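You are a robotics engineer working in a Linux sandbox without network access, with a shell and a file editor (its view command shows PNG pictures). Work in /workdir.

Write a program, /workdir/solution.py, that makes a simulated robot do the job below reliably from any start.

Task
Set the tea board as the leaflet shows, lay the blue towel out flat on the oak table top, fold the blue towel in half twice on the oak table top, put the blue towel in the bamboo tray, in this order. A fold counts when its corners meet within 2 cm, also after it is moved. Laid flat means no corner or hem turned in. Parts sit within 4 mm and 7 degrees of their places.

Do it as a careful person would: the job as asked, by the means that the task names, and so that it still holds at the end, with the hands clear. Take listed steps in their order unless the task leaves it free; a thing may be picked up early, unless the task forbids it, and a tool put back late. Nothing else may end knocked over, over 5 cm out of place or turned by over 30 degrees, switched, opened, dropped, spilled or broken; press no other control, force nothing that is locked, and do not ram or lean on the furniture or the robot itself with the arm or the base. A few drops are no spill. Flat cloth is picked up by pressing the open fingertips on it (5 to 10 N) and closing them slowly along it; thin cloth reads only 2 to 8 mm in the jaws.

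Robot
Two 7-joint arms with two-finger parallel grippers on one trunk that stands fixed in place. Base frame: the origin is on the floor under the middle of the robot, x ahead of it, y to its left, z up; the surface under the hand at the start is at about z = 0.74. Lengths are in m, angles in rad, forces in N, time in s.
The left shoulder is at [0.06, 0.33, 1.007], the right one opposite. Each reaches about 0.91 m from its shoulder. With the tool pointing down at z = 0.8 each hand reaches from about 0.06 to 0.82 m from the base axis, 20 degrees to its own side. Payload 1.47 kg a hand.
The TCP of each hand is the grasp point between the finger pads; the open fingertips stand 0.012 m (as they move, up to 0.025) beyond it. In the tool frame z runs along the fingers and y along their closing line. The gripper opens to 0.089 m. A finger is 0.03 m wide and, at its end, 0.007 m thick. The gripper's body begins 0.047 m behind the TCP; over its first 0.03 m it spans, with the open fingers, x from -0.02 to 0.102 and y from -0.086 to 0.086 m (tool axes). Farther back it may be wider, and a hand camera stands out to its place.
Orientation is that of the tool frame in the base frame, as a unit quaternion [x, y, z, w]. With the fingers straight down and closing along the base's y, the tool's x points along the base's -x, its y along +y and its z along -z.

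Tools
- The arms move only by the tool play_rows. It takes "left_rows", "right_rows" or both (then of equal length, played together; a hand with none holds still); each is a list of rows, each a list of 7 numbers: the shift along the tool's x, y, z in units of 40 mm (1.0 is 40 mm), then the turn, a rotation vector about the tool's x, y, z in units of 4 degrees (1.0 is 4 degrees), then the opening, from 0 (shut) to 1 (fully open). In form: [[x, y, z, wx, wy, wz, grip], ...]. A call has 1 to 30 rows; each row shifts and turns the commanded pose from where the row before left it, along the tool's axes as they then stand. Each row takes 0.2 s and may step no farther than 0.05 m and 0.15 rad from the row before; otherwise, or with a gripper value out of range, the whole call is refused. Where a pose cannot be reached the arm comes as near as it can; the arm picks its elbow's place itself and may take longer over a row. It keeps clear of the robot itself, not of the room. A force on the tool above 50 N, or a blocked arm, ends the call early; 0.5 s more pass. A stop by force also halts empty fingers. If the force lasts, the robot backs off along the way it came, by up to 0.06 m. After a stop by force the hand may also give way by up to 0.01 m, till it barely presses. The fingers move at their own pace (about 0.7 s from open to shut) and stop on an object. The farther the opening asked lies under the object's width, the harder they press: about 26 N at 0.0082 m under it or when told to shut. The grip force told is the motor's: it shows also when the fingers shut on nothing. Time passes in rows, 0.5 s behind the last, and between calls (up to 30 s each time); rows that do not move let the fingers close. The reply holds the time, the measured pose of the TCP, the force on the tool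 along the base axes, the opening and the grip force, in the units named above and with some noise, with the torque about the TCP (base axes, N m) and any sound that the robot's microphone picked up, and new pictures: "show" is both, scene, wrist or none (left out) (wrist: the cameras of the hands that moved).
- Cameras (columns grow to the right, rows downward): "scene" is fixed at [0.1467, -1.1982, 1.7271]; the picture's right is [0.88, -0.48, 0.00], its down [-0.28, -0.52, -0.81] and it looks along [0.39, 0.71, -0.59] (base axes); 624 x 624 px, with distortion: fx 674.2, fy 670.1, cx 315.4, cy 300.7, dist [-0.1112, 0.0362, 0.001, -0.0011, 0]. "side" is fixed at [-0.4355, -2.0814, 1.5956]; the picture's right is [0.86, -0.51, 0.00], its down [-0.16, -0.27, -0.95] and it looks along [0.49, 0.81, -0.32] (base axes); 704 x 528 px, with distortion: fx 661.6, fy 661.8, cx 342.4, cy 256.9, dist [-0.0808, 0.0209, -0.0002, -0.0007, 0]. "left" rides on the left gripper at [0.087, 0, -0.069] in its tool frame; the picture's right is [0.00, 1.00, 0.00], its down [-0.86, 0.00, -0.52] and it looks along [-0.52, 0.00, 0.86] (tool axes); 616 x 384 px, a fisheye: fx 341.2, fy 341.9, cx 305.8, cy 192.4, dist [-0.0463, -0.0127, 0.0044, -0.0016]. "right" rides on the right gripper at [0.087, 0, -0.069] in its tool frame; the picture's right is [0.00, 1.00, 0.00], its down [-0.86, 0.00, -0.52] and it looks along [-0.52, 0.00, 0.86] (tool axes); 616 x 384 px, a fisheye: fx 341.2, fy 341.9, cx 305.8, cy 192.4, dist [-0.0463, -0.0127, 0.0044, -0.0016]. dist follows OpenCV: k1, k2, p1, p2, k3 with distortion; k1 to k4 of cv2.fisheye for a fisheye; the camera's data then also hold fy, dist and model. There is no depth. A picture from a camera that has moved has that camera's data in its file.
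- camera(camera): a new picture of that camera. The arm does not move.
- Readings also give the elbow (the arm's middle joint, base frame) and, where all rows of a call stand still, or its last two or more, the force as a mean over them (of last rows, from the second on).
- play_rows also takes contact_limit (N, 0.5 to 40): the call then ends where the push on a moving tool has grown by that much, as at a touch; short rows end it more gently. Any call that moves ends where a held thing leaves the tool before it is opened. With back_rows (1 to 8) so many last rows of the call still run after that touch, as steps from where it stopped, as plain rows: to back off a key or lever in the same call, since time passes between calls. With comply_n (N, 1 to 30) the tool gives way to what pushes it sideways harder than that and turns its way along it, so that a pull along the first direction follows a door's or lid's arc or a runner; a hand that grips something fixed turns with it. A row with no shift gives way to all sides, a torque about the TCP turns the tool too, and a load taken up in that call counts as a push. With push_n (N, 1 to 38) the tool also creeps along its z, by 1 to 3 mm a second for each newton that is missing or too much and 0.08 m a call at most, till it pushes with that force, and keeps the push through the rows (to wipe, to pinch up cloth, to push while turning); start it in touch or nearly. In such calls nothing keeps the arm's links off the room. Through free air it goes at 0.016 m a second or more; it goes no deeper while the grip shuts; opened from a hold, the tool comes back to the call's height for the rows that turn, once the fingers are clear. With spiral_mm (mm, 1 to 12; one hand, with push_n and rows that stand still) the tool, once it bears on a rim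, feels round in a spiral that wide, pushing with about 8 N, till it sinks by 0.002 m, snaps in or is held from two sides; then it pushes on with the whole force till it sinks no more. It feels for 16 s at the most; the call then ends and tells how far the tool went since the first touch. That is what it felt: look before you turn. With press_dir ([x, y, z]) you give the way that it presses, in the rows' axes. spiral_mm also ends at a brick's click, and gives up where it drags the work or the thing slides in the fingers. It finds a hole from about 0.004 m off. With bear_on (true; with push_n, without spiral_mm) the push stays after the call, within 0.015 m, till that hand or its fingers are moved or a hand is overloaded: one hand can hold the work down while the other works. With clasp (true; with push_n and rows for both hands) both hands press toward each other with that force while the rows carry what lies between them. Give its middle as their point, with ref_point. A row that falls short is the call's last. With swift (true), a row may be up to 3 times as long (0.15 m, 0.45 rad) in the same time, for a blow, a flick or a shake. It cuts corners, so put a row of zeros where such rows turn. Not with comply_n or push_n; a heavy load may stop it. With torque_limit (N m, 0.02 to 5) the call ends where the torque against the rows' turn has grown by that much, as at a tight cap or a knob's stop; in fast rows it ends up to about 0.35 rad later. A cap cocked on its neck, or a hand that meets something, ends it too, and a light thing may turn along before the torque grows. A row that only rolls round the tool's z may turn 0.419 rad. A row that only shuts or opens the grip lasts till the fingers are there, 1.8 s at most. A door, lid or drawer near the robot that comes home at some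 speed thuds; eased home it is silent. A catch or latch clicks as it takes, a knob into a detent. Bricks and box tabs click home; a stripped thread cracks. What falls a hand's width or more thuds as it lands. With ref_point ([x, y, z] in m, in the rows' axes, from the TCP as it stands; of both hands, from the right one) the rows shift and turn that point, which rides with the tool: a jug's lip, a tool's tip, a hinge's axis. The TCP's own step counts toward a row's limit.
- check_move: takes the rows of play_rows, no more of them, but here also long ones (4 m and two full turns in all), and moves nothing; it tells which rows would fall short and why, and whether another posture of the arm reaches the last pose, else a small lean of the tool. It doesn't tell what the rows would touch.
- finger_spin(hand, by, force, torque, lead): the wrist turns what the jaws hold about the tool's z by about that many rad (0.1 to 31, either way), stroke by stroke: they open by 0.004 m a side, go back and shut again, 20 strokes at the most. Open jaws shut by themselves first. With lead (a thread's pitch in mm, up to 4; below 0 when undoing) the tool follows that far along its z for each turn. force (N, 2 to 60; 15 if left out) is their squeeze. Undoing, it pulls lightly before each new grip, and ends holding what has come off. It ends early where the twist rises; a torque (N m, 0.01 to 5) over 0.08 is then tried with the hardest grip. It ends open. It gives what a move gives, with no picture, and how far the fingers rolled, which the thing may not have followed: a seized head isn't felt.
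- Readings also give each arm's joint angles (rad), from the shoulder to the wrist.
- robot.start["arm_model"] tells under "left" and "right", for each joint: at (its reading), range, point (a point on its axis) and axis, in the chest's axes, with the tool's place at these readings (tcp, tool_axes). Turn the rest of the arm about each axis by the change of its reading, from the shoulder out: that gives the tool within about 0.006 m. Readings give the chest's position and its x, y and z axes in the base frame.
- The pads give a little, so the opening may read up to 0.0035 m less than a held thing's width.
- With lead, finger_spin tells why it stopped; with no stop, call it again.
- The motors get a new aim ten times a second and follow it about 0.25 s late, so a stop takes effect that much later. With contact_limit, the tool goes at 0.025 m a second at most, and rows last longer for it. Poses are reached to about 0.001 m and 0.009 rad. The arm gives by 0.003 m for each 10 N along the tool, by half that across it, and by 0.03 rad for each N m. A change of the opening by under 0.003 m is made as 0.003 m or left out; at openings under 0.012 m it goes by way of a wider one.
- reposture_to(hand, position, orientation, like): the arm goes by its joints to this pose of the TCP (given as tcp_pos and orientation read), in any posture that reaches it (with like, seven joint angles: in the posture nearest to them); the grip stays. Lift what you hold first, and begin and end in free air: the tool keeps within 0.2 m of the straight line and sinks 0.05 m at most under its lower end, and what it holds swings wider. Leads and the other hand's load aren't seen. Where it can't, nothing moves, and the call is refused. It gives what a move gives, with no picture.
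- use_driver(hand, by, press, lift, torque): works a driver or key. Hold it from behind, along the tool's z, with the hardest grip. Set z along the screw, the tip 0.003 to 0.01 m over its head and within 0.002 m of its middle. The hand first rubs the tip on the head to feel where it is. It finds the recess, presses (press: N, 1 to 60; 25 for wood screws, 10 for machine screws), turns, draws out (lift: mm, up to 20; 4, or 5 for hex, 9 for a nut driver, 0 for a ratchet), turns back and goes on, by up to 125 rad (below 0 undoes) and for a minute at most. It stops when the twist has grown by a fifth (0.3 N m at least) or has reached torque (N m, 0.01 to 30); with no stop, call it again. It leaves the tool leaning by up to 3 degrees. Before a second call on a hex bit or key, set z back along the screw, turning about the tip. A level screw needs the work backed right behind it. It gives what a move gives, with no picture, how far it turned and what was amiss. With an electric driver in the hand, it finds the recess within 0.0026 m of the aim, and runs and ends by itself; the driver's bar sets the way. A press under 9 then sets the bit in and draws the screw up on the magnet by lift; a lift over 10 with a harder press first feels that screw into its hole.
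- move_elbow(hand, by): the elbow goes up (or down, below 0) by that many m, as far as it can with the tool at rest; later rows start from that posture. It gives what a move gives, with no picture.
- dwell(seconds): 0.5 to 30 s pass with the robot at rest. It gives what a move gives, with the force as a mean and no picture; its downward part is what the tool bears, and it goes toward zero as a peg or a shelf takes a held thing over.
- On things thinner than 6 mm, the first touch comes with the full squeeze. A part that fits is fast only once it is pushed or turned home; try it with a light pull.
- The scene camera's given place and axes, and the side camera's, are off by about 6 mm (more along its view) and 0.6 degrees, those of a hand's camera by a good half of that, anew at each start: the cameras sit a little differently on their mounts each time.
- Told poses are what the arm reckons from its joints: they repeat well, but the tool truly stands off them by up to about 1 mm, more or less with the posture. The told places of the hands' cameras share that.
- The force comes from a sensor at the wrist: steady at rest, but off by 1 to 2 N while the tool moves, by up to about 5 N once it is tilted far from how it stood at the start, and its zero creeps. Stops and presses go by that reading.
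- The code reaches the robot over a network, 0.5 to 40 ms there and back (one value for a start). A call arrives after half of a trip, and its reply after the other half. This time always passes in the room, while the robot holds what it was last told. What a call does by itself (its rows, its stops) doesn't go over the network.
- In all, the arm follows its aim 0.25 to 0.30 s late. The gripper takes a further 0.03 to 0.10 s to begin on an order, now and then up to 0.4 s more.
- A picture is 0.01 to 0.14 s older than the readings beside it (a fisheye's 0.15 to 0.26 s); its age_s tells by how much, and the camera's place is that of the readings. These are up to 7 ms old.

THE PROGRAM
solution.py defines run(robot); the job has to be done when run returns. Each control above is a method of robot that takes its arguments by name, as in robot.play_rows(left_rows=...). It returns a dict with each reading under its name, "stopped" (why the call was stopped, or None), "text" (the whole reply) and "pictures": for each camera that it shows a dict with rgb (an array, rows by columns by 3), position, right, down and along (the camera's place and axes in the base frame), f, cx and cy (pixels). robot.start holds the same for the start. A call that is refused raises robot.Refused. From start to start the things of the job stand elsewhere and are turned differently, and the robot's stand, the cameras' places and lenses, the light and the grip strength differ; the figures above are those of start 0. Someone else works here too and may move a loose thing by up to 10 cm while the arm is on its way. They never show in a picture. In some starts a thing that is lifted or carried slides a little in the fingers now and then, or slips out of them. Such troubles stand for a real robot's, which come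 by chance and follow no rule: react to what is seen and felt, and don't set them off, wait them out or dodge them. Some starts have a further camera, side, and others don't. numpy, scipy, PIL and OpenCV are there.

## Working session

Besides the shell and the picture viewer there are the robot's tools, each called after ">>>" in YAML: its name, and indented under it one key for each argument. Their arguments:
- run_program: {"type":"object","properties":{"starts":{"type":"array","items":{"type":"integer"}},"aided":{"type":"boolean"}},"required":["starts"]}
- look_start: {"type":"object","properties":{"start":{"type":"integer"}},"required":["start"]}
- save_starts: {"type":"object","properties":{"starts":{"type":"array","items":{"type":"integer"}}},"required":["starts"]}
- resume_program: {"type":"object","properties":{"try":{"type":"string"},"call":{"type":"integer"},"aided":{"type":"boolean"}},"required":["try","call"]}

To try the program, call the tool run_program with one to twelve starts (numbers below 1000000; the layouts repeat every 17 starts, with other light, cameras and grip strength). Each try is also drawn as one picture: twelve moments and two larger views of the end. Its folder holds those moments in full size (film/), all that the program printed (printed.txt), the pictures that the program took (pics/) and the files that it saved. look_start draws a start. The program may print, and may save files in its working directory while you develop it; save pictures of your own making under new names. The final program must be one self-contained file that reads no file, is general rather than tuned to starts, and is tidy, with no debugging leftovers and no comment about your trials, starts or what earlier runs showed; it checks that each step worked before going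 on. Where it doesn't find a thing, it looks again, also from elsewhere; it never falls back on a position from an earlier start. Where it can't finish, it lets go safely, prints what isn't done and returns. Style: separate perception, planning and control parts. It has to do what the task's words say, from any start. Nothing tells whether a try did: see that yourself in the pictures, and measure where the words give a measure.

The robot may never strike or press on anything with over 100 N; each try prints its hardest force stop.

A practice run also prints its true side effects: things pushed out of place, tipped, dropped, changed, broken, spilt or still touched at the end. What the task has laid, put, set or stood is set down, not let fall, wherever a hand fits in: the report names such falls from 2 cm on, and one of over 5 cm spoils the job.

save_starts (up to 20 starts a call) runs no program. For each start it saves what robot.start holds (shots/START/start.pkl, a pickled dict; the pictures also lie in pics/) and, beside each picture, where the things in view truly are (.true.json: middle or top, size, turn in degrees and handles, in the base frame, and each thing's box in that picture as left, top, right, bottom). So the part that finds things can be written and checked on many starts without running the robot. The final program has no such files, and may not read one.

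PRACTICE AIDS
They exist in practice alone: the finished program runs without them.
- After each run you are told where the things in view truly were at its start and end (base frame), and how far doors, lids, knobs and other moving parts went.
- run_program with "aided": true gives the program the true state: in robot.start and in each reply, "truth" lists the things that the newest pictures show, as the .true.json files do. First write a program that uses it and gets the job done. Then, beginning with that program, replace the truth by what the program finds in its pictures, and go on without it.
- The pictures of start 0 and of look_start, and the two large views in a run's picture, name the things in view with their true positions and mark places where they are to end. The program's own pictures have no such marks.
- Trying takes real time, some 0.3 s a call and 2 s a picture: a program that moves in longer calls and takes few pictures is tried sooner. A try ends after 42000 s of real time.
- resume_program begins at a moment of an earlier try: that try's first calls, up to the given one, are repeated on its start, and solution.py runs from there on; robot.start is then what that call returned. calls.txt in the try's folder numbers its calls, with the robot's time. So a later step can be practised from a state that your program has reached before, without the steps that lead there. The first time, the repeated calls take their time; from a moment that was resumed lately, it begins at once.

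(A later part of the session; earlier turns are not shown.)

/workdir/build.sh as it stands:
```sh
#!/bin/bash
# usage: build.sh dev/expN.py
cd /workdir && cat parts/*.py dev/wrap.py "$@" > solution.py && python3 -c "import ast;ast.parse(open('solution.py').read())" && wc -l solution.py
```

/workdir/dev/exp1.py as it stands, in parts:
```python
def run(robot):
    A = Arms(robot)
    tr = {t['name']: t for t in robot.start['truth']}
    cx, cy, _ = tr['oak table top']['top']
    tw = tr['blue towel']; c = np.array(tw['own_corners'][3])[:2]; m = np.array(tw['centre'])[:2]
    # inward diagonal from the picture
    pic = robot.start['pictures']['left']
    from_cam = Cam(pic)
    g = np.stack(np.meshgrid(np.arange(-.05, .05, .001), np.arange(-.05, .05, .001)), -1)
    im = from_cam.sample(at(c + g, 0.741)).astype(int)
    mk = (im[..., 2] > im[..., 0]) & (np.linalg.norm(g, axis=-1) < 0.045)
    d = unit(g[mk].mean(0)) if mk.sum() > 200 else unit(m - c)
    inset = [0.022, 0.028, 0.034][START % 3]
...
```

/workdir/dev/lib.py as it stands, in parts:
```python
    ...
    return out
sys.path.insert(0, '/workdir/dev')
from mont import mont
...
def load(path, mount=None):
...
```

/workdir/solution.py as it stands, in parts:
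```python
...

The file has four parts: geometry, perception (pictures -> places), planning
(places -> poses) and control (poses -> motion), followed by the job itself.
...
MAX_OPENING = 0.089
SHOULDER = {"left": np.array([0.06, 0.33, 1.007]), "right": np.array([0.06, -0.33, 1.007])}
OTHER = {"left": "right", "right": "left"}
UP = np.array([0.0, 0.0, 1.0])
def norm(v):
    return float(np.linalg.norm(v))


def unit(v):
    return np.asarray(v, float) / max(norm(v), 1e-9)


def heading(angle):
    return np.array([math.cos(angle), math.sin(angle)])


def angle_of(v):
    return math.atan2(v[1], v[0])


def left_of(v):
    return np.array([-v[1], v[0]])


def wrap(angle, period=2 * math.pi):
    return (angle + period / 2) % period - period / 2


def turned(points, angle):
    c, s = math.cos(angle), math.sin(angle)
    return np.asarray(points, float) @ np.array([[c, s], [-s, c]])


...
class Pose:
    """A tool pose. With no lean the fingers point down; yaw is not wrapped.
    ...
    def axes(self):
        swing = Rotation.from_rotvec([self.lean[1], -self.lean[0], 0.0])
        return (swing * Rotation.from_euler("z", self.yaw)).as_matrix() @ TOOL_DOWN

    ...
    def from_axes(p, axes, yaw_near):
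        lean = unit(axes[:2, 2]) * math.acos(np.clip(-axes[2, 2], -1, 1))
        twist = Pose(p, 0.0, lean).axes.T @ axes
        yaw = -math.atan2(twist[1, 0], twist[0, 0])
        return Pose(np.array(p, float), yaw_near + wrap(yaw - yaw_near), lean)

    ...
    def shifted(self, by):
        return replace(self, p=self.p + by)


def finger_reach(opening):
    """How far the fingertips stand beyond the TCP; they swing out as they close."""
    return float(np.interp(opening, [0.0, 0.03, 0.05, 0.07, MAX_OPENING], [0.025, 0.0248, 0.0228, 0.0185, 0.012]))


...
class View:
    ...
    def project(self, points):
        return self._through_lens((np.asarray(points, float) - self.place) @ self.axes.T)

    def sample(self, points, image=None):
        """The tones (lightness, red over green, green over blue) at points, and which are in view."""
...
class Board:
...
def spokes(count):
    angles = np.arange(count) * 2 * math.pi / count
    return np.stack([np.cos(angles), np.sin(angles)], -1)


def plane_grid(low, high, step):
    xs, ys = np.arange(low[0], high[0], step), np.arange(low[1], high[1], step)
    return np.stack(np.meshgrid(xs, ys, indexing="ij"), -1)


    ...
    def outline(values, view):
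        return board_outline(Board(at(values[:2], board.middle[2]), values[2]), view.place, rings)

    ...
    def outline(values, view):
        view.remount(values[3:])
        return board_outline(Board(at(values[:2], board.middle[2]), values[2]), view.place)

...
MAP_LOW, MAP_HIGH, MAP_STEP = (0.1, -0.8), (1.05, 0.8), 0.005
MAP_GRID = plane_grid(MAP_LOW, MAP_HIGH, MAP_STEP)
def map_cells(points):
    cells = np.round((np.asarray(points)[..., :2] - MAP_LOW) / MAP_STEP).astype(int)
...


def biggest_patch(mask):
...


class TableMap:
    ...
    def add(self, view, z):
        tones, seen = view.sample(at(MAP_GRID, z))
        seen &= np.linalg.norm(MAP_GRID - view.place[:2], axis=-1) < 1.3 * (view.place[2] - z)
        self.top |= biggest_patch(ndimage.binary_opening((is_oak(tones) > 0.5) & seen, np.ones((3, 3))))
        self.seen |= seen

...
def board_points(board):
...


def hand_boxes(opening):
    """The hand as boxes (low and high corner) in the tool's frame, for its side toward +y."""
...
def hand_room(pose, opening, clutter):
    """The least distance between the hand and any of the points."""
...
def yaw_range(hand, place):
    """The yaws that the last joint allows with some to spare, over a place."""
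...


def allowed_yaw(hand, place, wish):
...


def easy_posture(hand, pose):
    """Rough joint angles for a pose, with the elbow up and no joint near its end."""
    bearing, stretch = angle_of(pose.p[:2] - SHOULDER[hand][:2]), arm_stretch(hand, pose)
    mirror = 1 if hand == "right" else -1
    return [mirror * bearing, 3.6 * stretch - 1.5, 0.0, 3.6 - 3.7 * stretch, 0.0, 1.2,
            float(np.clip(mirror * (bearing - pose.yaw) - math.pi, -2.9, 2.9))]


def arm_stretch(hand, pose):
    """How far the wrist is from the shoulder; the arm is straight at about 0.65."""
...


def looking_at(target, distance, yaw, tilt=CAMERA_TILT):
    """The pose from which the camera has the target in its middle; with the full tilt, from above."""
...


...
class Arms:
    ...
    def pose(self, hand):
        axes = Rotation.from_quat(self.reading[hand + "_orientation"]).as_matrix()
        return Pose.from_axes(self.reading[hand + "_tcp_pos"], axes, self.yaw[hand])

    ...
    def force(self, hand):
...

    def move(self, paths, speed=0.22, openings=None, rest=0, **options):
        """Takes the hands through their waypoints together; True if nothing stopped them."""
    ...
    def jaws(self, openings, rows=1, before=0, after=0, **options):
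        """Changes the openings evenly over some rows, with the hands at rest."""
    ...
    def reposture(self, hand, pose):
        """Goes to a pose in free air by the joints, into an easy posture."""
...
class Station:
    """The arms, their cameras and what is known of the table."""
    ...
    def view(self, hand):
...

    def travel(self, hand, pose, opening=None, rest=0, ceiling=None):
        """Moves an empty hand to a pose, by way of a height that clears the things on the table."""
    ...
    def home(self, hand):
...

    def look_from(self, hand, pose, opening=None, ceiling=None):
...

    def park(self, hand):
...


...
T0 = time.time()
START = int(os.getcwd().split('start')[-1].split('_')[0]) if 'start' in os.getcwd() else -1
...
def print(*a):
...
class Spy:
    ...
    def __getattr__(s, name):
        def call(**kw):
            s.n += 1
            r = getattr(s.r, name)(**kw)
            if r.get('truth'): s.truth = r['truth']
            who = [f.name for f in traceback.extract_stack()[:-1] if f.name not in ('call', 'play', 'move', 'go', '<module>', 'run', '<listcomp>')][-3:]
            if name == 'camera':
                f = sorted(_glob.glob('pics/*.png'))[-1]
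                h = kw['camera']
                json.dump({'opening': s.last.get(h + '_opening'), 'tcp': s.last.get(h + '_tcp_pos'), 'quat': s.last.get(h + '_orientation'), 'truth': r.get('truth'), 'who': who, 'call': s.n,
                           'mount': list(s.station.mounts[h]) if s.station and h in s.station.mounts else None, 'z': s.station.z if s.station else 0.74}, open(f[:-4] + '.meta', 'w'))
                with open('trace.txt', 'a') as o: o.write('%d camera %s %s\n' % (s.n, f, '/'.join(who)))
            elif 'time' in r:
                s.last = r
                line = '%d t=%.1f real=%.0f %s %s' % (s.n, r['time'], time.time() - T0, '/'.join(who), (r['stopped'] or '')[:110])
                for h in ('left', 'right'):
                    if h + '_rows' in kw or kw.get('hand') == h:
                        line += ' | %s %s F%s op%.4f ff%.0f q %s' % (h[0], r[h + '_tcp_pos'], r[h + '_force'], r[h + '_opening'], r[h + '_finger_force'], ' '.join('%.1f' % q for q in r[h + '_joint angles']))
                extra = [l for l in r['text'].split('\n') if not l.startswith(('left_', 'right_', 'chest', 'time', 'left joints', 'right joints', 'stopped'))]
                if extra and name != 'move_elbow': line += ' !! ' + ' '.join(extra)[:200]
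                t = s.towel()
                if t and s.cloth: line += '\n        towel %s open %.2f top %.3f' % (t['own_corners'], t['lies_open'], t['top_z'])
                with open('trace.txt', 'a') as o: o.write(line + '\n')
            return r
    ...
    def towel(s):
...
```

View /tmp/a.png

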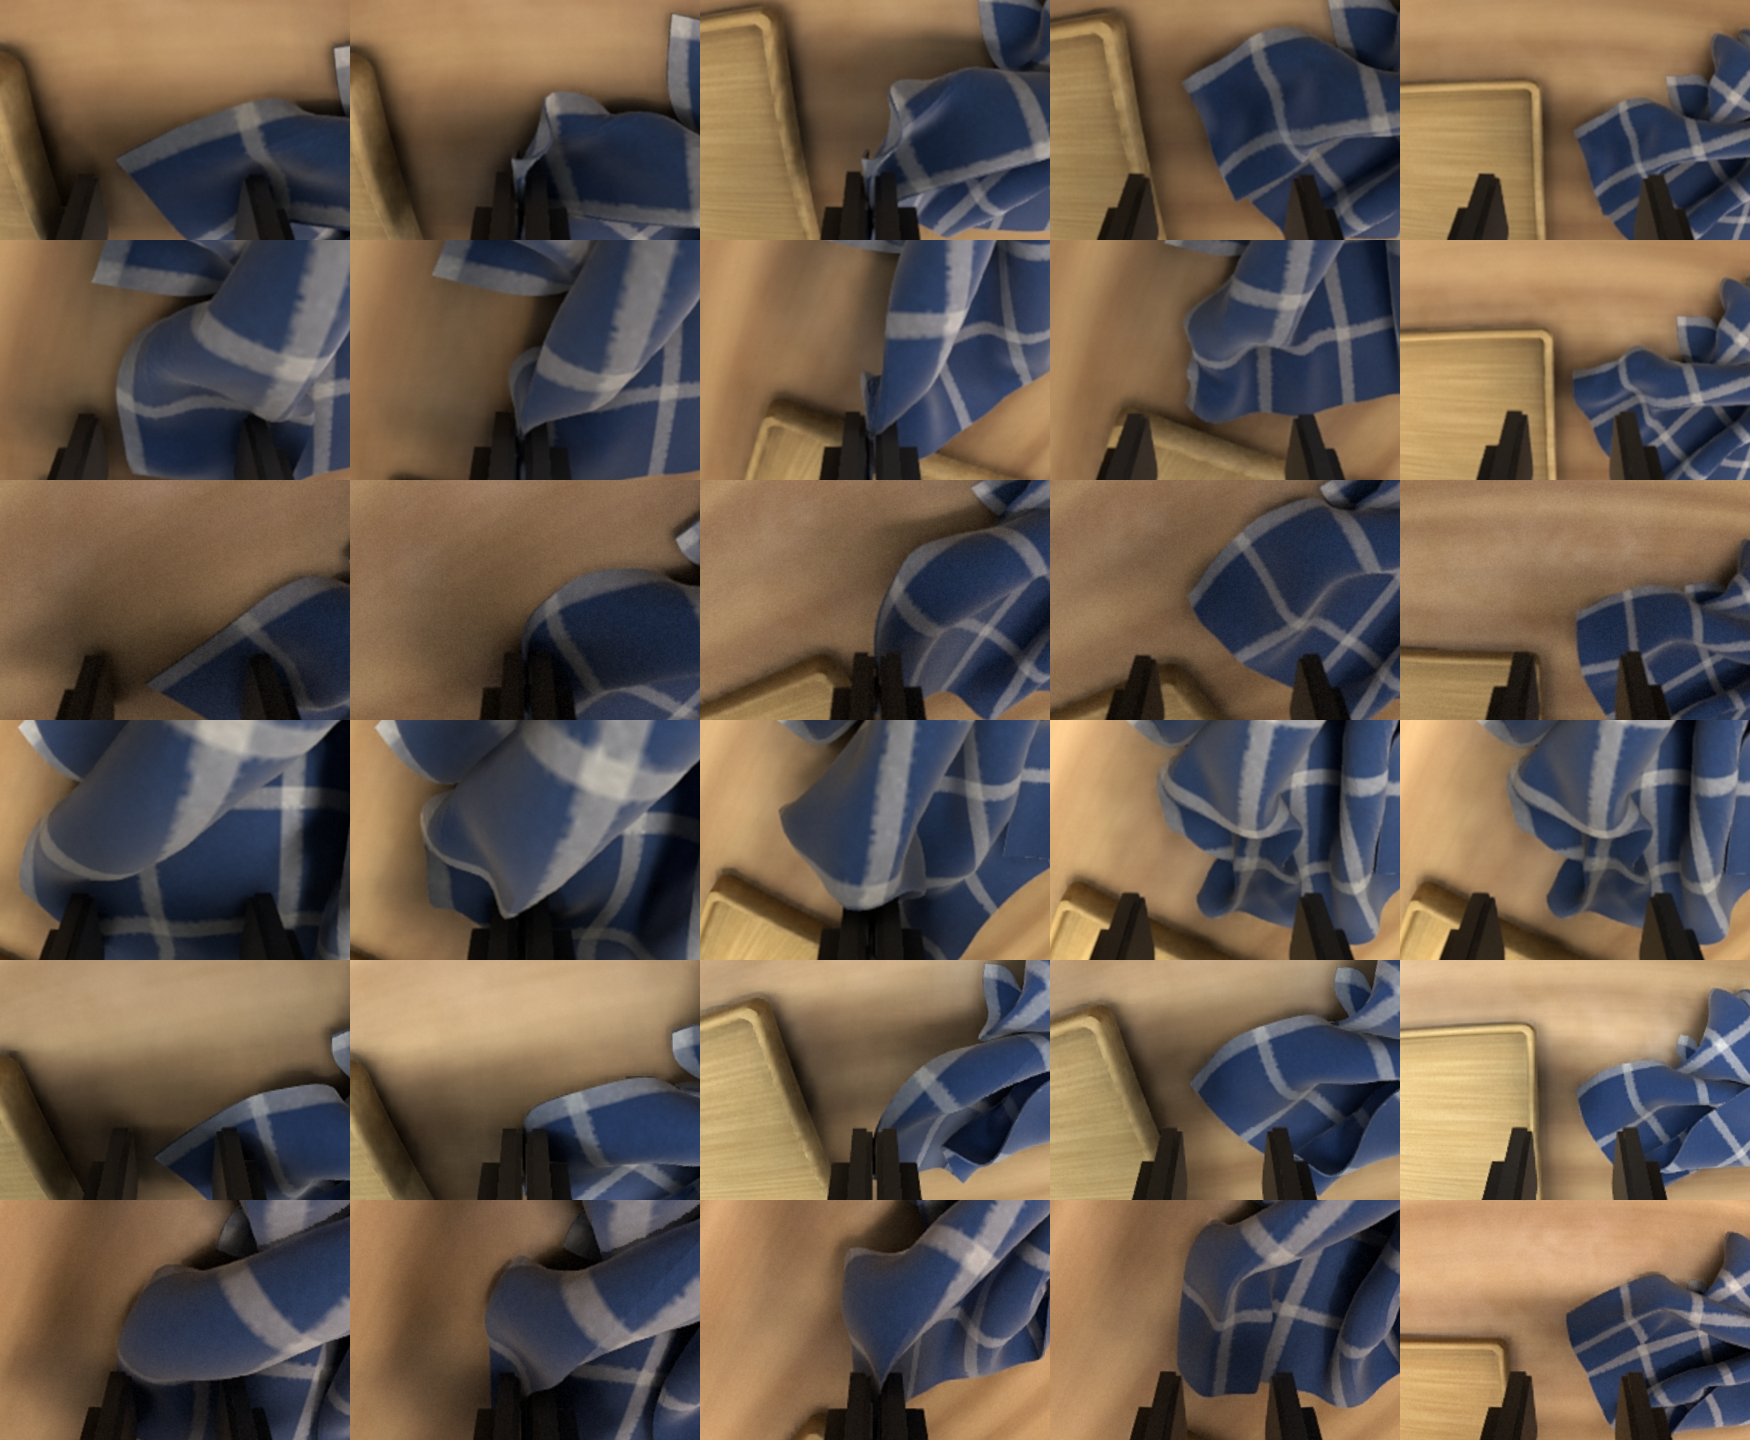

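```bash
cd /workdir
cat > parts/26_cloth_sight.py <<'E'


# ---------------------------------------------------------------- perception: the towel

SIDE = 0.27


class Cloth:
    """The towel as one picture shows it, mapped onto the plane of the table."""

    STEP = 0.0015

    def __init__(self, view, z, near):
        self.low = np.asarray(near[:2]) - 0.36
        self.grid = plane_grid(self.low, self.low + 0.72, self.STEP)
        self.tones, seen = view.sample(at(self.grid, z + 0.002))
        blue = ndimage.binary_opening(seen & (self.tones[..., 2] < -0.6), np.ones((2, 2)))
        pale = seen & (self.tones[..., 2] < -0.22) & (ndimage.distance_transform_edt(~blue) * self.STEP < 0.014)
        self.mask = ndimage.binary_fill_holes(biggest_patch(ndimage.binary_opening(pale, np.ones((3, 3)))))
        self.area = self.mask.sum() * self.STEP ** 2
        self.whole = self.area > 0.005 and bool(seen[ndimage.binary_dilation(self.mask, np.ones((5, 5)))].all())
        self.middle = self.grid[self.mask].mean(0) if self.area else np.asarray(near[:2])
        self.outline = self._outline() if self.area else np.zeros((0, 2))

    def at(self, image, points):
        cells = (np.asarray(points) - self.low) / self.STEP
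        return ndimage.map_coordinates(image, np.moveaxis(cells, -1, 0), order=1, mode="nearest")

    def _outline(self):
        """Points 2 mm apart round the cloth, counterclockwise."""
        line = max(cv2.findContours(self.mask.astype(np.uint8), cv2.RETR_EXTERNAL, cv2.CHAIN_APPROX_NONE)[0], key=len)
        line = ndimage.gaussian_filter1d(self.low + line[:, 0, ::-1] * self.STEP, 1.0, axis=0, mode="wrap")
        line = np.vstack([line, line[:1]])
        run = np.append(0, np.cumsum(np.linalg.norm(np.diff(line, axis=0), axis=1)))
        marks = np.arange(0, run[-1], 0.002)
        return np.stack([np.interp(marks, run, line[:, k]) for k in (0, 1)], -1)
E
cat > parts/44_cloth_plan.py <<'E'


# ---------------------------------------------------------------- planning: handling the towel

TIP = finger_reach(0.0)
EASY_STRETCH, FULL_STRETCH = 0.6, 0.635


@dataclass
class Hold:
    """A pinch on the towel's edge: one fingertip lands on bare table, the other depth inside."""
    point: np.ndarray
    inward: float
    depth: float = 0.032
    opening: float = 0.046

    def pose(self, yaw, z):
        return Pose(at(self.point + heading(self.inward) * (self.depth - self.opening / 2), z + TIP), yaw)


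@dataclass
class Lay:
    """The hands end at middle, having dragged the cloth along way; it trails length behind them."""
    middle: np.ndarray
    way: float
    length: float
    clearance: float = 0.0

    SLIDE = 0.08

    def track(self):
        """How far behind their last place the fingertips are, and how high."""
        first = self.length + self.SLIDE
        return ((first, self.length + 0.015), (first - 0.06, self.length - 0.015), (0.03, 0.03), (0.0, 0.006))

    def across(self):
        """From the right hand to the left one."""
        side = left_of(heading(self.way))
        return side if side[1] > 0 else -side


def fingertips_at(hand, place, yaw, lean=(0.0, 0.0)):
    """The pose with the shut fingertips at a place, leaning outward if the arm needs that."""
    outward = unit(place[:2] - SHOULDER[hand][:2])
    for angle in np.arange(0.0, 1.2, 0.05):
        pose = Pose(place, yaw, np.asarray(lean) + outward * angle)
        pose = pose.shifted(-TIP * pose.axes[:, 2])
        if arm_stretch(hand, pose) < EASY_STRETCH + 0.03 * (place[2] < 0.8):
            break
    return pose


def hand_points(pose, opening):
    """Points all over a hand, as clutter for the other one."""
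    shares = np.array(list(itertools.product((0, 0.5, 1), (0, 1), (0, 0.5, 1))))
    local = np.vstack([low + shares * (high - low) for low, high in hand_boxes(opening)])
    return pose.p + np.vstack([local, local * [1, -1, 1]]) @ pose.axes.T


def plan_lay(room, hands, span, length, ways):
    """Where to lay a hanging cloth. room is each map cell's distance from anything but bare table."""
    along = np.linspace(0, 1, 9)[:, None]
    waist, tail = (0.11, 0.03) if len(hands) == 1 else (span / 2, SIDE / 2 if span < 0.3 else 0.06)
    edge = np.array([[0.0, 0.0], [0.0, span / 2], [-0.65 * length if len(hands) == 1 else 0.0, waist],
                     [-length, tail], [-length, 0.0]])
    shape = np.vstack([a + along * (b - a) for a, b in zip(edge, edge[1:])])
    shape = np.vstack([shape, shape * [1, -1], shape * [1, 0]])
    slid = shape[shape[:, 0] < -0.9 * length] - [Lay.SLIDE, 0.0]
    middles = MAP_GRID[::2, ::2][room[::2, ::2] > 0.015]
    best, best_merit = None, -np.inf
    for way, bonus in ways:
        lay = Lay(middles, way, length)
        points = middles[:, None] + turned(shape, way)
        clearance = np.minimum(room[map_cells(points)].min(1),
                               room[map_cells(middles[:, None] + turned(slid, way))].min(1) + 0.03)
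        reach = np.zeros(len(middles))
        for side, hand in ((-1, "right"), (1, "left")):
            for back, half in ((0.0, span / 2), (length, tail)):
                if len(hands) == 2 or (hand in hands) == (back == 0):
                    place = middles + side * half * lay.across() - back * heading(way)
                    distance = np.linalg.norm(place - SHOULDER[hand][:2], axis=1)
                    reach = np.maximum(reach, np.maximum(distance, 0.9 - distance))
        merit = np.minimum(clearance, 0.05) + 2 * np.minimum(clearance - 0.02, 0) + bonus \
            - 0.03 * reach - np.maximum(reach - 0.66, 0)
        i = int(np.argmax(merit))
        if merit[i] > best_merit:
            best, best_merit = Lay(middles[i], way, length, clearance[i]), merit[i]
    return best


def plan_pinches(holds, turn, ends, z, clutter, yaws_now):
    """Yaws for the hands' holds that still fit after turning by turn and going to the places
    ends, and how good they are; negative if they cannot be taken."""
    def options(hand):
        hold = holds[hand]
        (low, high), (low_after, high_after) = yaw_range(hand, hold.point), yaw_range(hand, ends[hand])
        yaws = wrap(hold.inward + math.pi / 2, math.pi) + math.pi * np.arange(-3, 4)
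        return [yaw for yaw in yaws if low <= yaw <= high and low_after <= yaw + turn <= high_after]

    def merit(yaws):
        poses = {hand: holds[hand].pose(yaw, z) for hand, yaw in zip(holds, yaws)}
        rooms = [0.03]
        for hand, pose in poses.items():
            opening = holds[hand].opening
            rooms += [3 * hand_room(pose, opening, clutter), FULL_STRETCH - arm_stretch(hand, pose),
                      3 * hand_room(Pose(at(ends[hand], z + TIP), pose.yaw + turn), opening, clutter)]
            if len(poses) == 2:
                other = OTHER[hand]
                rooms.append(hand_room(pose, opening, hand_points(poses[other], holds[other].opening)) - 0.01)
        return min(rooms) - 0.0003 * sum(abs(pose.yaw - yaws_now[hand]) for hand, pose in poses.items())

    yaws = max(itertools.product(*map(options, holds)), key=merit, default=None)
    return (dict(zip(holds, yaws)), merit(yaws)) if yaws else (None, -1.0)
E
cat > parts/75_cloth_hands.py <<'E'


# ---------------------------------------------------------------- control: hands on the towel

class ClothHands:
    """Pinches the towel with one hand or two, moves it by the fingertips and lets go of it."""

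    EMPTY = 0.0007          # jaws that close to less than this hold nothing

    def __init__(self, station):
        self.station, self.arms = station, station.arms
        self.hands = []

    def tips(self, hand):
        pose = self.arms.pose(hand)
        return pose.p + TIP * pose.axes[:, 2]

    def holding(self):
        return all(self.arms.opening(hand) > self.EMPTY for hand in self.hands)

    def pinch(self, holds, yaws):
        z, self.hands = self.station.z, list(holds)
        poses = {hand: hold.pose(yaws[hand], z) for hand, hold in holds.items()}
        for hand in sorted(poses, key=lambda hand: hand != "right"):
            if not self.station.travel(hand, poses[hand].shifted(0.07 * UP), holds[hand].opening, ceiling=0.15):
                return False
        if not (self.arms.move({hand: [pose.shifted(0.025 * UP)] for hand, pose in poses.items()}, speed=0.12)
                and self.arms.move({hand: [pose.shifted(0.008 * UP)] for hand, pose in poses.items()}, speed=0.05)):
            return False
        self.arms.jaws(dict.fromkeys(poses, 0.0), rows=7, before=1, after=1, push_n=7)
        return self.holding()

    def carry(self, ways, yaws, speed=0.2, leans=None, **options):
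        """Takes the fingertips along ways, turning the hands evenly to the yaws."""
        paths = {}
        for hand, way in ways.items():
            first = self.arms.pose(hand).yaw
            paths[hand] = [fingertips_at(hand, place, first + (yaws[hand] - first) * i / max(len(way) - 1, 1)
                                         if len(way) > 1 else yaws[hand], leans[hand][i] if leans else (0, 0))
                           for i, place in enumerate(way)]
        return self.arms.move(paths, speed=speed, **options) and self.holding()

    def yaws(self, turn=0.0):
        return {hand: self.arms.pose(hand).yaw + turn for hand in self.hands}

    def stretch(self, most):
        """Draws the hands apart until the cloth is taut; returns the distance between them then."""
        left, right = self.tips("left"), self.tips("right")
        more = (most - norm(left - right)) / 2
        if more > 0.002:
            apart = unit(left - right) * [1, 1, 0]
            self.carry({"left": [left + more * apart], "right": [right - more * apart]}, self.yaws(),
                       speed=0.012, contact_limit=2.5)
        return norm(self.tips("left") - self.tips("right"))

    def let_go(self, opening=0.046, away=(0.0, 0.0)):
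        self.arms.jaws(dict.fromkeys(self.hands, opening), rows=2)
        poses = {hand: self.arms.pose(hand) for hand in self.hands}
        self.arms.move({hand: [pose.shifted(at(away, 0.02)), pose.shifted(at(away, 0.07))] for hand, pose in poses.items()},
                       speed=0.15)
        self.hands = []
E
cat > dev/exp5.py <<'E'
STARTS5 = [0, 2, 4, 5, 8, 11, 12, 13, 1, 7, 14, 15]
class Exp:
    def __init__(s, robot):
        s.spy = Spy(robot); s.st = Station(s.spy); s.spy.station = s.st; s.spy.cloth = False; s.A = s.st.arms
        s.H = ClothHands(s.st); s.z = 0.74; s.k = STARTS5.index(START) if START in STARTS5 else 0
        T = robot.start['truth']; get = lambda n: [t for t in T if t['name'] == n]
        cx, cy, _ = get('oak table top')[0]['top']; s.tray = np.array([cx - .185, cy + .35])
        pts = [at(s.tray + np.array([a, b]), 0.762) for a in np.linspace(-.1025, .1025, 42) for b in np.linspace(-.1025, .1025, 42) if max(abs(a), abs(b)) > .094]
        pts = [np.array(pts)]
        for t in T:
            if t['name'] in ('tea cup', 'clay teapot', 'tea infuser', 'teapot lid'): pts.append(at(t['centre'][:2] + spokes(16) * t['size'][1] / 2, t['foot_top_z'][1]))
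            if t['name'] == 'tea board': pts.append(board_points(Board(at(t['centre'][:2], 0.74), math.radians(t['yaw']))))
        s.clutter = np.vstack(pts)
        free = (abs(MAP_GRID[..., 0] - cx) < .32) & (abs(MAP_GRID[..., 1] - cy) < .505) & (np.max(abs(MAP_GRID - s.tray), -1) > .1025) & ~((MAP_GRID[..., 0] > cx + .1) & (MAP_GRID[..., 1] < cy + .04))
        free[map_cells(s.clutter)] = False
        s.room = (ndimage.distance_transform_edt(free) - ndimage.distance_transform_edt(~free)) * MAP_STEP
        s.middle = np.array(s.spy.towel()['centre'][:2])
    def look(s, tag):
        s.st.travel('left', Pose(np.array([0.36, max(0.45, s.middle[1] + 0.33), 1.0]), allowed_yaw('left', np.array([0.36, 0.5]), s.A.pose('left').yaw)), ceiling=0.15)
        b = angle_of(s.middle - SHOULDER['right'][:2])
        for _ in range(2):
            pose = looking_at(at(s.middle + 0.05 * heading(b), s.z), 0.42, b - math.pi, 0.6)
            v = s.st.look_from('right', pose, MAX_OPENING, ceiling=0.15)
            c = Cloth(v, s.z, s.middle); s.middle = c.middle
            if c.whole: break
        t = s.spy.towel(); s.C = np.array(t['own_corners'])
        print(tag, v.path if hasattr(v, 'path') else len(_glob.glob('pics/*.meta')), 'call', s.spy.n, 't %.0f' % s.spy.last['time'], 'open', t['lies_open'], 'top', t['top_z'], 'area %.4f' % c.area, c.whole, s.C.tolist())
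        return c, t
    def exposed(s, c):
        out = {}
        for i, p in enumerate(s.C):
            d = np.linalg.norm(c.outline - p[:2], axis=1); j = int(np.argmin(d)); n = len(d)
            if d[j] > 0.016 or p[2] > 0.755: continue
            ang = lambda j: math.acos(np.clip(unit(c.outline[(j + 12) % n] - c.outline[j % n]) @ unit(c.outline[(j - 12) % n] - c.outline[j % n]), -1, 1))
            j = min(range(j - 8, j + 9), key=ang) % n
            a, b = unit(c.outline[(j + 14) % n] - c.outline[j]), unit(c.outline[(j - 14) % n] - c.outline[j])
            if ang(j) < 2.1 and a @ left_of(b) < 0: out[i] = (j, Hold(p[:2], angle_of(a + b), 0.034))
        return out
    def edge_hold(s, c, j, shift=np.zeros(2)):
        n = len(c.outline)
        return Hold(c.outline[j % n] + shift, angle_of(left_of(c.outline[(j + 8) % n] - c.outline[(j - 8) % n])), 0.028)
    def now(s): return {h: s.A.pose(h).yaw for h in SHOULDER}
    def lay(s, lay, span):
        ways = {h: [at(lay.middle - back * heading(lay.way) + (span / 2 if h == 'left' else -span / 2) * lay.across(), s.z + up) for back, up in lay.track()] for h in s.H.hands}
        ok = s.H.carry(ways, s.H.yaws(), rest=1)
        print('  laid', ok, [s.A.opening(h) for h in s.H.hands], 'clear %.3f' % lay.clearance, lay.middle, round(math.degrees(lay.way)))
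        s.H.let_go(); s.middle = lay.middle - heading(lay.way) * lay.length / 2
    def kite(s, hold, c):
        best = None
        for hand in SHOULDER:
            lay = plan_lay(s.room, [hand], 0.0, 0.37, [(w, 0.0) for w in np.radians(np.arange(0, 360, 10))])
            turn = wrap(lay.way + math.pi - hold.inward + [0, 0, math.pi, math.pi / 2][s.k % 4] * 1.0)
            for t in (turn, turn - math.copysign(2 * math.pi, turn)):
              for op in (0.046, 0.036):
                h = replace(hold, opening=op, depth=min(hold.depth, op - 0.006))
                yaws, merit = plan_pinches({hand: h}, t, {hand: lay.middle}, s.z, s.clutter, s.now())
                merit += min(lay.clearance, 0.03) * 0.3 + op * 0.3
                if yaws and (best is None or merit > best[0]): best = (merit, hand, h, yaws, t, lay)
        merit, hand, h, yaws, turn, lay = best
        if hand == 'left': s.st.park('right')
        ok = s.H.pinch({hand: h}, yaws); print('  kite', hand, 'merit %.3f' % merit, ok, s.A.opening(hand))
        if not ok: return s.H.let_go()
        start = lay.middle - lay.track()[0][0] * heading(lay.way)
        s.H.carry({hand: [at(h.point, s.z + 0.05), at(c.middle, s.z + 0.28), at(start, s.z + 0.41)]}, s.H.yaws(turn), rest=1)
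        s.lay(lay, 0.0)
    def pair(s, a, b, c, most=0.38, guess=0.245):
        best = None
        for r, l in ((a, b), (b, a)):
            across = unit(l.point - r.point)
            if across[1] < -0.3: continue
            side = math.copysign(1, (heading(a.inward) + heading(b.inward)) @ left_of(across))   # +1: cloth toward the robot
            ways = [(w + f, -0.01 * abs(w) + (0.015 if (f == 0) == (side > 0) else 0)) for f in (0, math.pi) for w in np.radians(np.arange(-30, 31, 5))]
            lay = plan_lay(s.room, ['left', 'right'], guess + 0.025, SIDE if guess < 0.3 else 0.22, ways)
            turn = wrap(angle_of(lay.across()) - angle_of(across))
            ends = {'left': lay.middle + guess / 2 * lay.across(), 'right': lay.middle - guess / 2 * lay.across()}
            holds = {'right': r, 'left': l}
            yaws, merit = plan_pinches(holds, turn, ends, s.z, s.clutter, s.now())
            merit += 0.01 * across[1]
            if yaws and (best is None or merit > best[0]): best = (merit, holds, yaws, turn, lay)
        if best is None: return s.kite(a, c)
        merit, holds, yaws, turn, lay = best
        ok = s.H.pinch(holds, yaws); print('  pair merit %.3f' % merit, ok, [s.A.opening(h) for h in holds], 'turn', round(math.degrees(turn)))
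        if not ok: return s.H.let_go()
        tips = {h: s.H.tips(h) for h in holds}; mid = (tips['left'] + tips['right'])[:2] / 2; half = (tips['left'] - tips['right'])[:2] / 2
        start = lay.middle - lay.track()[0][0] * heading(lay.way); d0 = 2 * norm(half)
        stops = [(mid, 0.05, 0)] + [(mid + (start - mid) * t, 0.2 + 0.13 * min(1, 2 * t), t) for t in (0.0, 0.25, 0.5, 0.75, 1.0)]
        ways = {h: [at(m + sg * turned(half, turn * t) * 0.98, s.z + up) for m, up, t in stops] for h, sg in (('left', 1), ('right', -1))}
        s.H.carry({h: w[:2] for h, w in ways.items()}, s.H.yaws())
        ok = s.H.carry({h: w[1:] for h, w in ways.items()}, s.H.yaws(turn), rest=1)
        span = s.H.stretch(most)
        print('  lifted', ok, 'from %.3f to %.3f' % (d0, span), s.A.reading['stopped'] is not None, s.A.force('left'), s.A.force('right'), [s.A.opening(h) for h in holds])
        s.lay(lay, span - 0.006)
    def spread(s):
        for cycle in range(7):
            c, t = s.look('cycle %d' % cycle); E = s.exposed(c); C = s.C[:, :2]
            sides = [norm(C[i] - C[(i + 1) % 4]) for i in range(4)]; diag = min(norm(C[0] - C[2]), norm(C[1] - C[3]))
            print('  exposed', list(E), np.round(sides, 3), round(diag, 3))
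            if len(E) == 4 and t['lies_open'] > 0.93 and diag > 0.34: return c
            adj = [(i, (i + 1) % 4) for i in range(4) if i in E and (i + 1) % 4 in E and sides[i] > 0.14]
            if adj:
                i, j = max(adj, key=lambda p: sides[p[0]] + 0.08 * abs(unit(C[p[0]] - C[p[1]])[1]))
                s.pair(E[i][1], E[j][1], c, most=0.28)
            elif (0 in E and 2 in E and norm(C[0] - C[2]) > .15) or (1 in E and 3 in E and norm(C[1] - C[3]) > .22):
                i = 0 if 0 in E and 2 in E else 1; opts = []
                for a, b in ((i, i + 2), (i + 2, i)):
                    j, n = E[a][0], len(c.outline)
                    for sg in (-1, 1):
                        d0 = unit(c.outline[(j + sg * 16) % n] - c.outline[(j + sg * 3) % n]); m = 16
                        while m < 120 and unit(c.outline[(j + sg * (m + 10)) % n] - c.outline[(j + sg * m) % n]) @ d0 > 0.92: m += 2
                        opts.append((m, j + sg * (m - 4), b))
                m, j, b = max(opts); print('  hem length', m * 0.002)
                s.pair(E[b][1], s.edge_hold(c, j), c, guess=math.hypot(SIDE, SIDE - m * 0.002) - 0.02)
            elif E: s.kite(max((h for _, h in E.values()), key=lambda h: norm(h.point - c.middle)), c)
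            else: s.kite(s.edge_hold(c, int(np.argmax(np.linalg.norm(c.outline - c.middle, axis=1)))), c)
    def fold(s, holds, targets, over, lean, up):
        ends = {h: targets[h] for h in holds}
        yaws, merit = plan_pinches(holds, 0.0, ends, s.z, s.clutter, s.now())
        if 'right' not in holds: s.st.park('right')
        ok = s.H.pinch(holds, yaws); print('  fold pinch %.3f' % merit, ok, [s.A.opening(h) for h in holds], 'over', over, 'lean', lean, 'up', up)
        ways, leans = {}, {}
        for h, hold in holds.items():
            a = s.H.tips(h)[:2]; d = heading(hold.inward); b = targets[h] + over * d
            prof = ((0.04, 0.03), (0.2, 0.085), (0.4, 0.115), (0.6, 0.11), (0.85, 0.06), (1.0, up))
            ways[h] = [at(a + t * (b - a), s.z + hh) for t, hh in prof]; leans[h] = [-d * lean * t for t, _ in prof]
        ok = s.H.carry(ways, s.H.yaws(), speed=0.12, leans=leans, rest=1)
        s.st.view(s.H.hands[0]); print('  before release', ok, [s.H.tips(h) for h in holds], s.spy.towel()['own_corners'])
        s.H.let_go(0.04)
    def folds(s):
        k = s.k; C = s.C[:, :2].copy()
        axis = np.array([1.0, 0.0]) if k % 3 else np.array([0.0, -1.0])
        i = max(range(4), key=lambda i: (C[i] + C[(i + 1) % 4]) @ axis)
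        P, Q, R, S = (C[(i + n) % 4] for n in range(4))       # P->S, Q->R
        def two(P, Q, R, S, inset=0.014):
            u, w = unit(Q - P) * inset, unit(R - S) * inset
            a, b = (Hold(P + u, angle_of(S - P), 0.028), S + w), (Hold(Q - u, angle_of(R - Q), 0.028), R - w)
            if (a[0].point - b[0].point) @ [0.3, 1.0] > 0: a, b = b, a
            return {'right': a[0], 'left': b[0]}, {'right': a[1], 'left': b[1]}
        s.fold(*two(P, Q, R, S), over=[0.0, -0.01][k % 2], lean=[0.0, 0.5][(k // 2) % 2], up=[0.012, 0.022][(k // 4) % 2])
        c, t = s.look('fold1'); C = s.C[:, :2]
        print('  MISS1', [np.round(1000 * turned(C[(i + a) % 4] - C[(i + b) % 4], -angle_of(S - P))) for a, b in ((0, 3), (1, 2))])
        box = cv2.boxPoints(cv2.minAreaRect((c.outline * 1000).astype(np.float32))) / 1000.0
        axis = np.array([0.0, -1.0]) if k % 3 else np.array([1.0, 0.0])
        j = max(range(4), key=lambda i: (box[i] + box[(i + 1) % 4]) @ axis); P, Q, R, S = (box[(j + n) % 4].astype(float) for n in range(4))
        if k % 3 == 0: holds, targets = two(P, Q, R, S, 0.01)
        else: holds, targets = {'right': Hold((P + Q) / 2, angle_of(S - P), [0.028, 0.04][k % 3 - 1], 0.055)}, {'right': (R + S) / 2}
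        d2 = unit(S - P)
        s.fold(holds, targets, over=0.0, lean=[0.0, 0.5][(k // 2) % 2], up=0.02)
        c, t = s.look('fold2'); C = s.C[:, :2]
        print('  MISS2', np.round(1000 * turned(C - C.mean(0), -angle_of(d2))).tolist())
        box = (cv2.boxPoints(cv2.minAreaRect((c.outline * 1000).astype(np.float32))) / 1000.0).astype(float); m = box.mean(0)
        mids = (box + np.roll(box, 1, 0)) / 2
        kind = k % 4
        if kind == 0: p = max(mids, key=lambda p: p @ d2)
        elif kind == 1: p = min(mids, key=lambda p: p @ d2)
        elif kind == 2: p = min(box, key=lambda p: norm(p - C.mean(0)))
        else: p = max(box, key=lambda p: norm(p - C.mean(0)))
        hold = Hold(p, angle_of(m - p), 0.035 if kind < 2 else 0.045, 0.06)
        way = round((hold.inward + math.pi) / (math.pi / 2)) * math.pi / 2 if kind < 2 else round((hold.inward + math.pi * 0.75) / (math.pi / 2)) * math.pi / 2 + math.pi / 4
        turn = wrap(way + math.pi - hold.inward); L = 2 * norm(p - m) - 0.02
        end = s.tray + heading(way) * (L / 2 - 0.005)
        yaws, merit = plan_pinches({'left': hold}, turn, {'left': s.tray}, s.z, s.clutter, s.now())
        s.st.park('right')
        ok = s.H.pinch({'left': hold}, yaws); print('  carry pinch', kind, '%.3f' % merit, ok, s.A.opening('left'))
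        s.H.carry({'left': [at(p + 0.1 * (m - p), s.z + 0.04), at(m, s.z + L + 0.05), at(end - heading(way) * (L + 0.01), s.z + L + 0.05)]}, s.H.yaws(turn), speed=0.15, rest=1)
        s.st.view('left'); print('  hanging', s.A.opening('left'), s.spy.towel()['own_corners'] if s.spy.towel() else None)
        s.H.carry({'left': [at(end - heading(way) * (L - 0.02), s.z + L + 0.01), at(end - heading(way) * 0.02, s.z + 0.04), at(end, s.z + 0.015)]}, s.H.yaws(), speed=0.12, rest=1)
        s.H.let_go(0.03)
        s.st.look_from('left', looking_at(at(s.tray, s.z), 0.3, math.pi, 0.4), MAX_OPENING)
        t = s.spy.towel(); C = np.array(t['own_corners'])[:, :2]
        print('END', t['lies_open'], t['top_z'], np.round(1000 * (C - C.mean(0))).tolist(), np.round(1000 * (t['centre'][:2] - s.tray)))
def run(robot):
    e = Exp(robot)
    try:
        for hand in SHOULDER: e.A.reposture(hand, e.st.home(hand))
        if e.spread() is not None: e.folds()
    except Exception:
        print(traceback.format_exc()); builtins.print('FAILED')
    print('real', time.time() - T0)
E
cat > dev/mock.py <<'E'
"""Kinematic stand-in for the robot with a drawn table; catches Python errors. usage: mock.py START [state]"""
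import sys, os, pickle, json, shutil, numpy as np, cv2
from scipy.spatial.transform import Rotation
S = int(sys.argv[1]); d = f'/tmp/mock_start{S}'; shutil.rmtree(d, ignore_errors=True); os.makedirs(d + '/pics'); os.chdir(d)
G = {}; exec(compile(open('/workdir/solution.py').read(), 'solution.py', 'exec'), G)
sys.path.insert(0, '/workdir/dev')
import glob
truth = []
for f in glob.glob(f'/workdir/shots/{S}/pics/*.true.json'):
    for t in json.load(open(f))['things']:
        if not any(o['name'] == t['name'] and o.get('centre') == t.get('centre') for o in truth): truth.append(t)
tw = [t for t in truth if t['name'] == 'blue towel'][0]; cx, cy, _ = [t for t in truth if t['name'] == 'oak table top'][0]['top']
SHAPES = [[(0, .18), (-.1, -.05), (0, -.18), (.03, 0)], [(0, .18), (-.1, -.05), (0, -.18), (.1, -.05)], [(-.135, .135), (-.135, -.135), (.135, -.135), (.135, .135)]]
class R:
    class Refused(Exception): pass
    def __init__(s):
        s.start = pickle.load(open(f'/workdir/shots/{S}/start.pkl', 'rb')); s.start['truth'] = truth; s.r = dict(s.start); s.n = 0; s.stage = -1; s.shut = False; s.next()
        s.r['stopped'] = None; s.r['text'] = ''
    def next(s):
        s.stage += 1; m = np.array([cx - .15, cy + .09])
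        sq = np.array(SHAPES[2])
        if s.stage == 0: s.poly = m + np.array([(0, .12), (-.08, 0.04), (-.06, -.03), (0, -.08), (.06, -.03), (.08, .04)]); C = [m, m, m, s.poly[0]]
        elif s.stage == 1: s.poly = m + np.array([(0.0, .18), (-.1, -.08), (0, -.18), (.1, -.08)]) @ np.array([[.8, -.6], [.6, .8]]); C = [m, s.poly[2], m, s.poly[0]]
        elif s.stage == 2: s.poly = m + sq * [0.7, 1]; C = [s.poly[0], s.poly[1], m, m]
        elif s.stage == 3: s.poly = m + sq; C = s.poly
        elif s.stage == 4: s.poly = m + sq * [.5, 1] - [.067, 0]; C = m + sq[[0, 1, 1, 0]]
        else: s.poly = m + sq * .5 - [.067, -.067]; C = m + sq[[0] * 4]
        tw['own_corners'] = [[*p, 0.741] for p in np.array(C).tolist()]; tw['lies_open'] = 1.0 if s.stage == 3 else 0.5
    def play_rows(s, left_rows=None, right_rows=None, **k):
        s.r = dict(s.r)
        assert not (left_rows and right_rows) or len(left_rows) == len(right_rows)
        was = s.shut
        for h, rows in (('left', left_rows), ('right', right_rows)):
            if not rows: continue
            assert 1 <= len(rows) <= 30
            p = np.array(s.r[h + '_tcp_pos']); M = Rotation.from_quat(s.r[h + '_orientation'])
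            for r in rows:
                assert np.linalg.norm(r[:3]) * .04 <= .0501 and np.radians(np.linalg.norm(r[3:6]) * 4) <= .1501 and 0 <= r[6] <= 1, r
                p = p + M.apply(np.array(r[:3]) * .04); M = M * Rotation.from_rotvec(np.radians(np.array(r[3:6]) * 4))
                assert p[2] > 0.755, p
            s.r[h + '_tcp_pos'] = np.round(p, 4).tolist(); s.r[h + '_orientation'] = M.as_quat().tolist(); s.r[h + '_opening'] = max(0.002, rows[-1][6] * .089)
            s.shut = rows[-1][6] == 0
            st = G['arm_stretch'](h, G['Pose'].from_axes(p, M.as_matrix(), 0))
            if st > 0.64: print('STRETCH', h, p, st)
        if was and not s.shut: s.next()
        s.r['time'] += 0.5 + 0.2 * len(left_rows or right_rows)
        return s.r
    def reposture_to(s, hand, position, orientation, like=None):
        s.r = dict(s.r); s.r[hand + '_tcp_pos'] = position; s.r[hand + '_orientation'] = orientation; return s.r
    def move_elbow(s, **k): return s.r
    def dwell(s, **k): return s.r
    def check_move(s, **k): return {'text': 'every row is in reach'}
    def camera(s, camera):
        pic = dict(s.start['pictures'][camera]); pic['rgb'] = np.full((384, 616, 3), (180, 140, 90), np.uint8)
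        v = G['View'](pic, G['Pose'].from_axes(s.r[camera + '_tcp_pos'], Rotation.from_quat(s.r[camera + '_orientation']).as_matrix(), 0), 0.089, np.zeros(6))
        pts = np.vstack([np.linspace(a, b, 20) for a, b in zip(s.poly, np.roll(s.poly, -1, 0))])
        cv2.fillPoly(pic['rgb'], [np.round(v.project(G['at'](pts, .742))).astype(np.int32)], (50, 75, 130))
        s.n += 1; cv2.imwrite('pics/%03d_%s.png' % (s.n, camera), pic['rgb'][..., ::-1])
        return {'pictures': {camera: pic}, 'truth': truth}
G['run'](R()); print(open('log.txt').read())
E
./build.sh dev/exp5.py; python3 dev/mock.py 0; python3 dev/mock.py 5 | cut -c1-150
```

```text
1565 solution.py
cycle 0 1 call 5 t 6 open 0.5 top 0.8 area 0.0198 True [[0.515, 0.0, 0.741], [0.515, 0.0, 0.741], [0.515, 0.0, 0.741], [0.515, 0.12, 0.741]]
  exposed [3] [0.   0.   0.12 0.12] 0.0
  kite right merit 0.053 True 0.002
  laid True [0.002] clear 0.045 [ 0.39 -0.14] 220
cycle 1 2 call 16 t 30 open 0.5 top 0.8 area 0.0370 True [[0.515, 0.0, 0.741], [0.40700000000000003, -0.144, 0.741], [0.515, 0.0, 0.741], [0.623, 0.144, 0.741]]
  exposed [1, 3] [0.18 0.18 0.18 0.18] 0.0
  hem length 0.24
  pair merit -0.007 True [0.002, 0.002] turn 7
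  lifted True from 0.154 to 0.380 False [0. 0. 0.] [0. 0. 0.] [0.002, 0.002]
  laid True [0.002, 0.002] clear 0.020 [0.36 0.  ] 180
cycle 2 3 call 31 t 67 open 0.5 top 0.8 area 0.0520 True [[0.4205, 0.135, 0.741], [0.4205, -0.135, 0.741], [0.515, 0.0, 0.741], [0.515, 0.0, 0.741]]
  exposed [0, 1] [0.27  0.165 0.    0.165] 0.165
  pair merit 0.005 True [0.002, 0.002] turn 0
  lifted True from 0.254 to 0.280 False [0. 0. 0.] [0. 0. 0.] [0.002, 0.002]
  laid True [0.002, 0.002] clear 0.025 [0.37 0.  ] 180
cycle 3 5 call 47 t 97 open 1.0 top 0.8 area 0.0733 False [[0.38, 0.135, 0.741], [0.38, -0.135, 0.741], [0.65, -0.135, 0.741], [0.65, 0.135, 0.741]]
  exposed [1, 2, 3] [0.27 0.27 0.27 0.27] 0.382
  pair merit 0.039 True [0.002, 0.002] turn 0
  lifted True from 0.254 to 0.280 False [0. 0. 0.] [0. 0. 0.] [0.002, 0.002]
  laid True [0.002, 0.002] clear 0.025 [0.69 0.  ] 0
cycle 4 7 call 63 t 125 open 0.5 top 0.8 area 0.0373 True [[0.38, 0.135, 0.741], [0.38, -0.135, 0.741], [0.38, -0.135, 0.741], [0.38, 0.135, 0.741]]
  exposed [0, 1, 2, 3] [0.27 0.   0.27 0.  ] 0.27
  pair merit 0.010 True [0.002, 0.002] turn 0
  lifted True from 0.255 to 0.280 False [0. 0. 0.] [0. 0. 0.] [0.002, 0.002]
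  laid True [0.002, 0.002] clear 0.025 [0.37 0.  ] 180
cycle 5 9 call 79 t 156 open 0.5 top 0.8 area 0.0189 True [[0.38, 0.135, 0.741], [0.38, 0.135, 0.741], [0.38, 0.135, 0.741], [0.38, 0.135, 0.741]]
  exposed [0, 1, 2, 3] [0. 0. 0. 0.] 0.0
  kite left merit 0.021 True 0.002
  laid True [0.002] clear 0.035 [0.67 0.17] 50
cycle 6 11 call 94 t 187 open 0.5 top 0.8 area 0.0187 True [[0.38, 0.135, 0.741], [0.38, 0.135, 0.741], [0.38, 0.135, 0.741], [0.38, 0.135, 0.741]]
  exposed [0, 1, 2, 3] [0. 0. 0. 0.] 0.0
  kite right merit 0.022 True 0.002
  laid True [0.002] clear 0.045 [ 0.39 -0.14] 220
real 8.75845217704773

cycle 0 1 call 5 t 6 open 0.5 top 0.8 area 0.0198 True [[0.365, 0.15, 0.741], [0.365, 0.15, 0.741], [0.365, 0.15, 0.741], [0.365, 0.27, 0.741]]
  exposed [3] [0.   0.   0.12 0.12] 0.0
  kite left merit 0.053 True 0.002
  laid True [0.002] clear 0.050 [0.62 0.27] 30
cycle 1 3 call 19 t 32 open 0.5 top 0.8 area 0.0369 True [[0.365, 0.15, 0.741], [0.257, 0.006000000000000005, 0.741], [0.365, 0.15, 0.741], [0.473, 0.
  exposed [1, 3] [0.18 0.18 0.18 0.18] 0.0
  hem length 0.24
  pair merit -0.011 True [0.002, 0.002] turn 6
  lifted True from 0.152 to 0.380 False [0. 0. 0.] [0. 0. 0.] [0.002, 0.002]
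  laid True [0.002, 0.002] clear 0.018 [0.58 0.15] 0
cycle 2 5 call 36 t 70 open 0.5 top 0.8 area 0.0520 False [[0.27049999999999996, 0.28500000000000003, 0.741], [0.27049999999999996, 0.0149999999999999
  exposed [0, 1] [0.27  0.165 0.    0.165] 0.165
  pair merit 0.005 True [0.002, 0.002] turn 0
  lifted True from 0.255 to 0.280 False [0. 0. 0.] [0. 0. 0.] [0.002, 0.002]
  laid True [0.002, 0.002] clear 0.018 [0.58 0.15] 0
cycle 3 7 call 52 t 99 open 1.0 top 0.8 area 0.0734 False [[0.22999999999999998, 0.28500000000000003, 0.741], [0.22999999999999998, 0.0149999999999999
  exposed [0, 1, 3] [0.27 0.27 0.27 0.27] 0.382
  pair merit -0.000 True [0.002, 0.002] turn 0
  lifted True from 0.254 to 0.280 False [0. 0. 0.] [0. 0. 0.] [0.002, 0.002]
  laid True [0.002, 0.002] clear 0.018 [0.58 0.15] 0
cycle 4 9 call 68 t 128 open 0.5 top 0.8 area 0.0374 True [[0.22999999999999998, 0.28500000000000003, 0.741], [0.22999999999999998, 0.0149999999999999
  exposed [0, 1, 2, 3] [0.27 0.   0.27 0.  ] 0.27
  pair merit -0.000 True [0.002, 0.002] turn 0
  lifted True from 0.255 to 0.280 False [0. 0. 0.] [0. 0. 0.] [0.002, 0.002]
  laid True [0.002, 0.002] clear 0.018 [0.58 0.15] 0
cycle 5 11 call 84 t 158 open 0.5 top 0.8 area 0.0188 True [[0.22999999999999998, 0.28500000000000003, 0.741], [0.22999999999999998, 0.285000000000000
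  exposed [0, 1, 2, 3] [0. 0. 0. 0.] 0.0
  kite left merit 0.023 True 0.002
  laid True [0.002] clear 0.050 [0.62 0.27] 30
cycle 6 13 call 98 t 184 open 0.5 top 0.8 area 0.0188 True [[0.22999999999999998, 0.28500000000000003, 0.741], [0.22999999999999998, 0.285000000000000
  exposed [0, 1, 2, 3] [0. 0. 0. 0.] 0.0
  kite left merit 0.023 True 0.002
  laid True [0.002] clear 0.050 [0.62 0.27] 30
real 8.761963367462158
```

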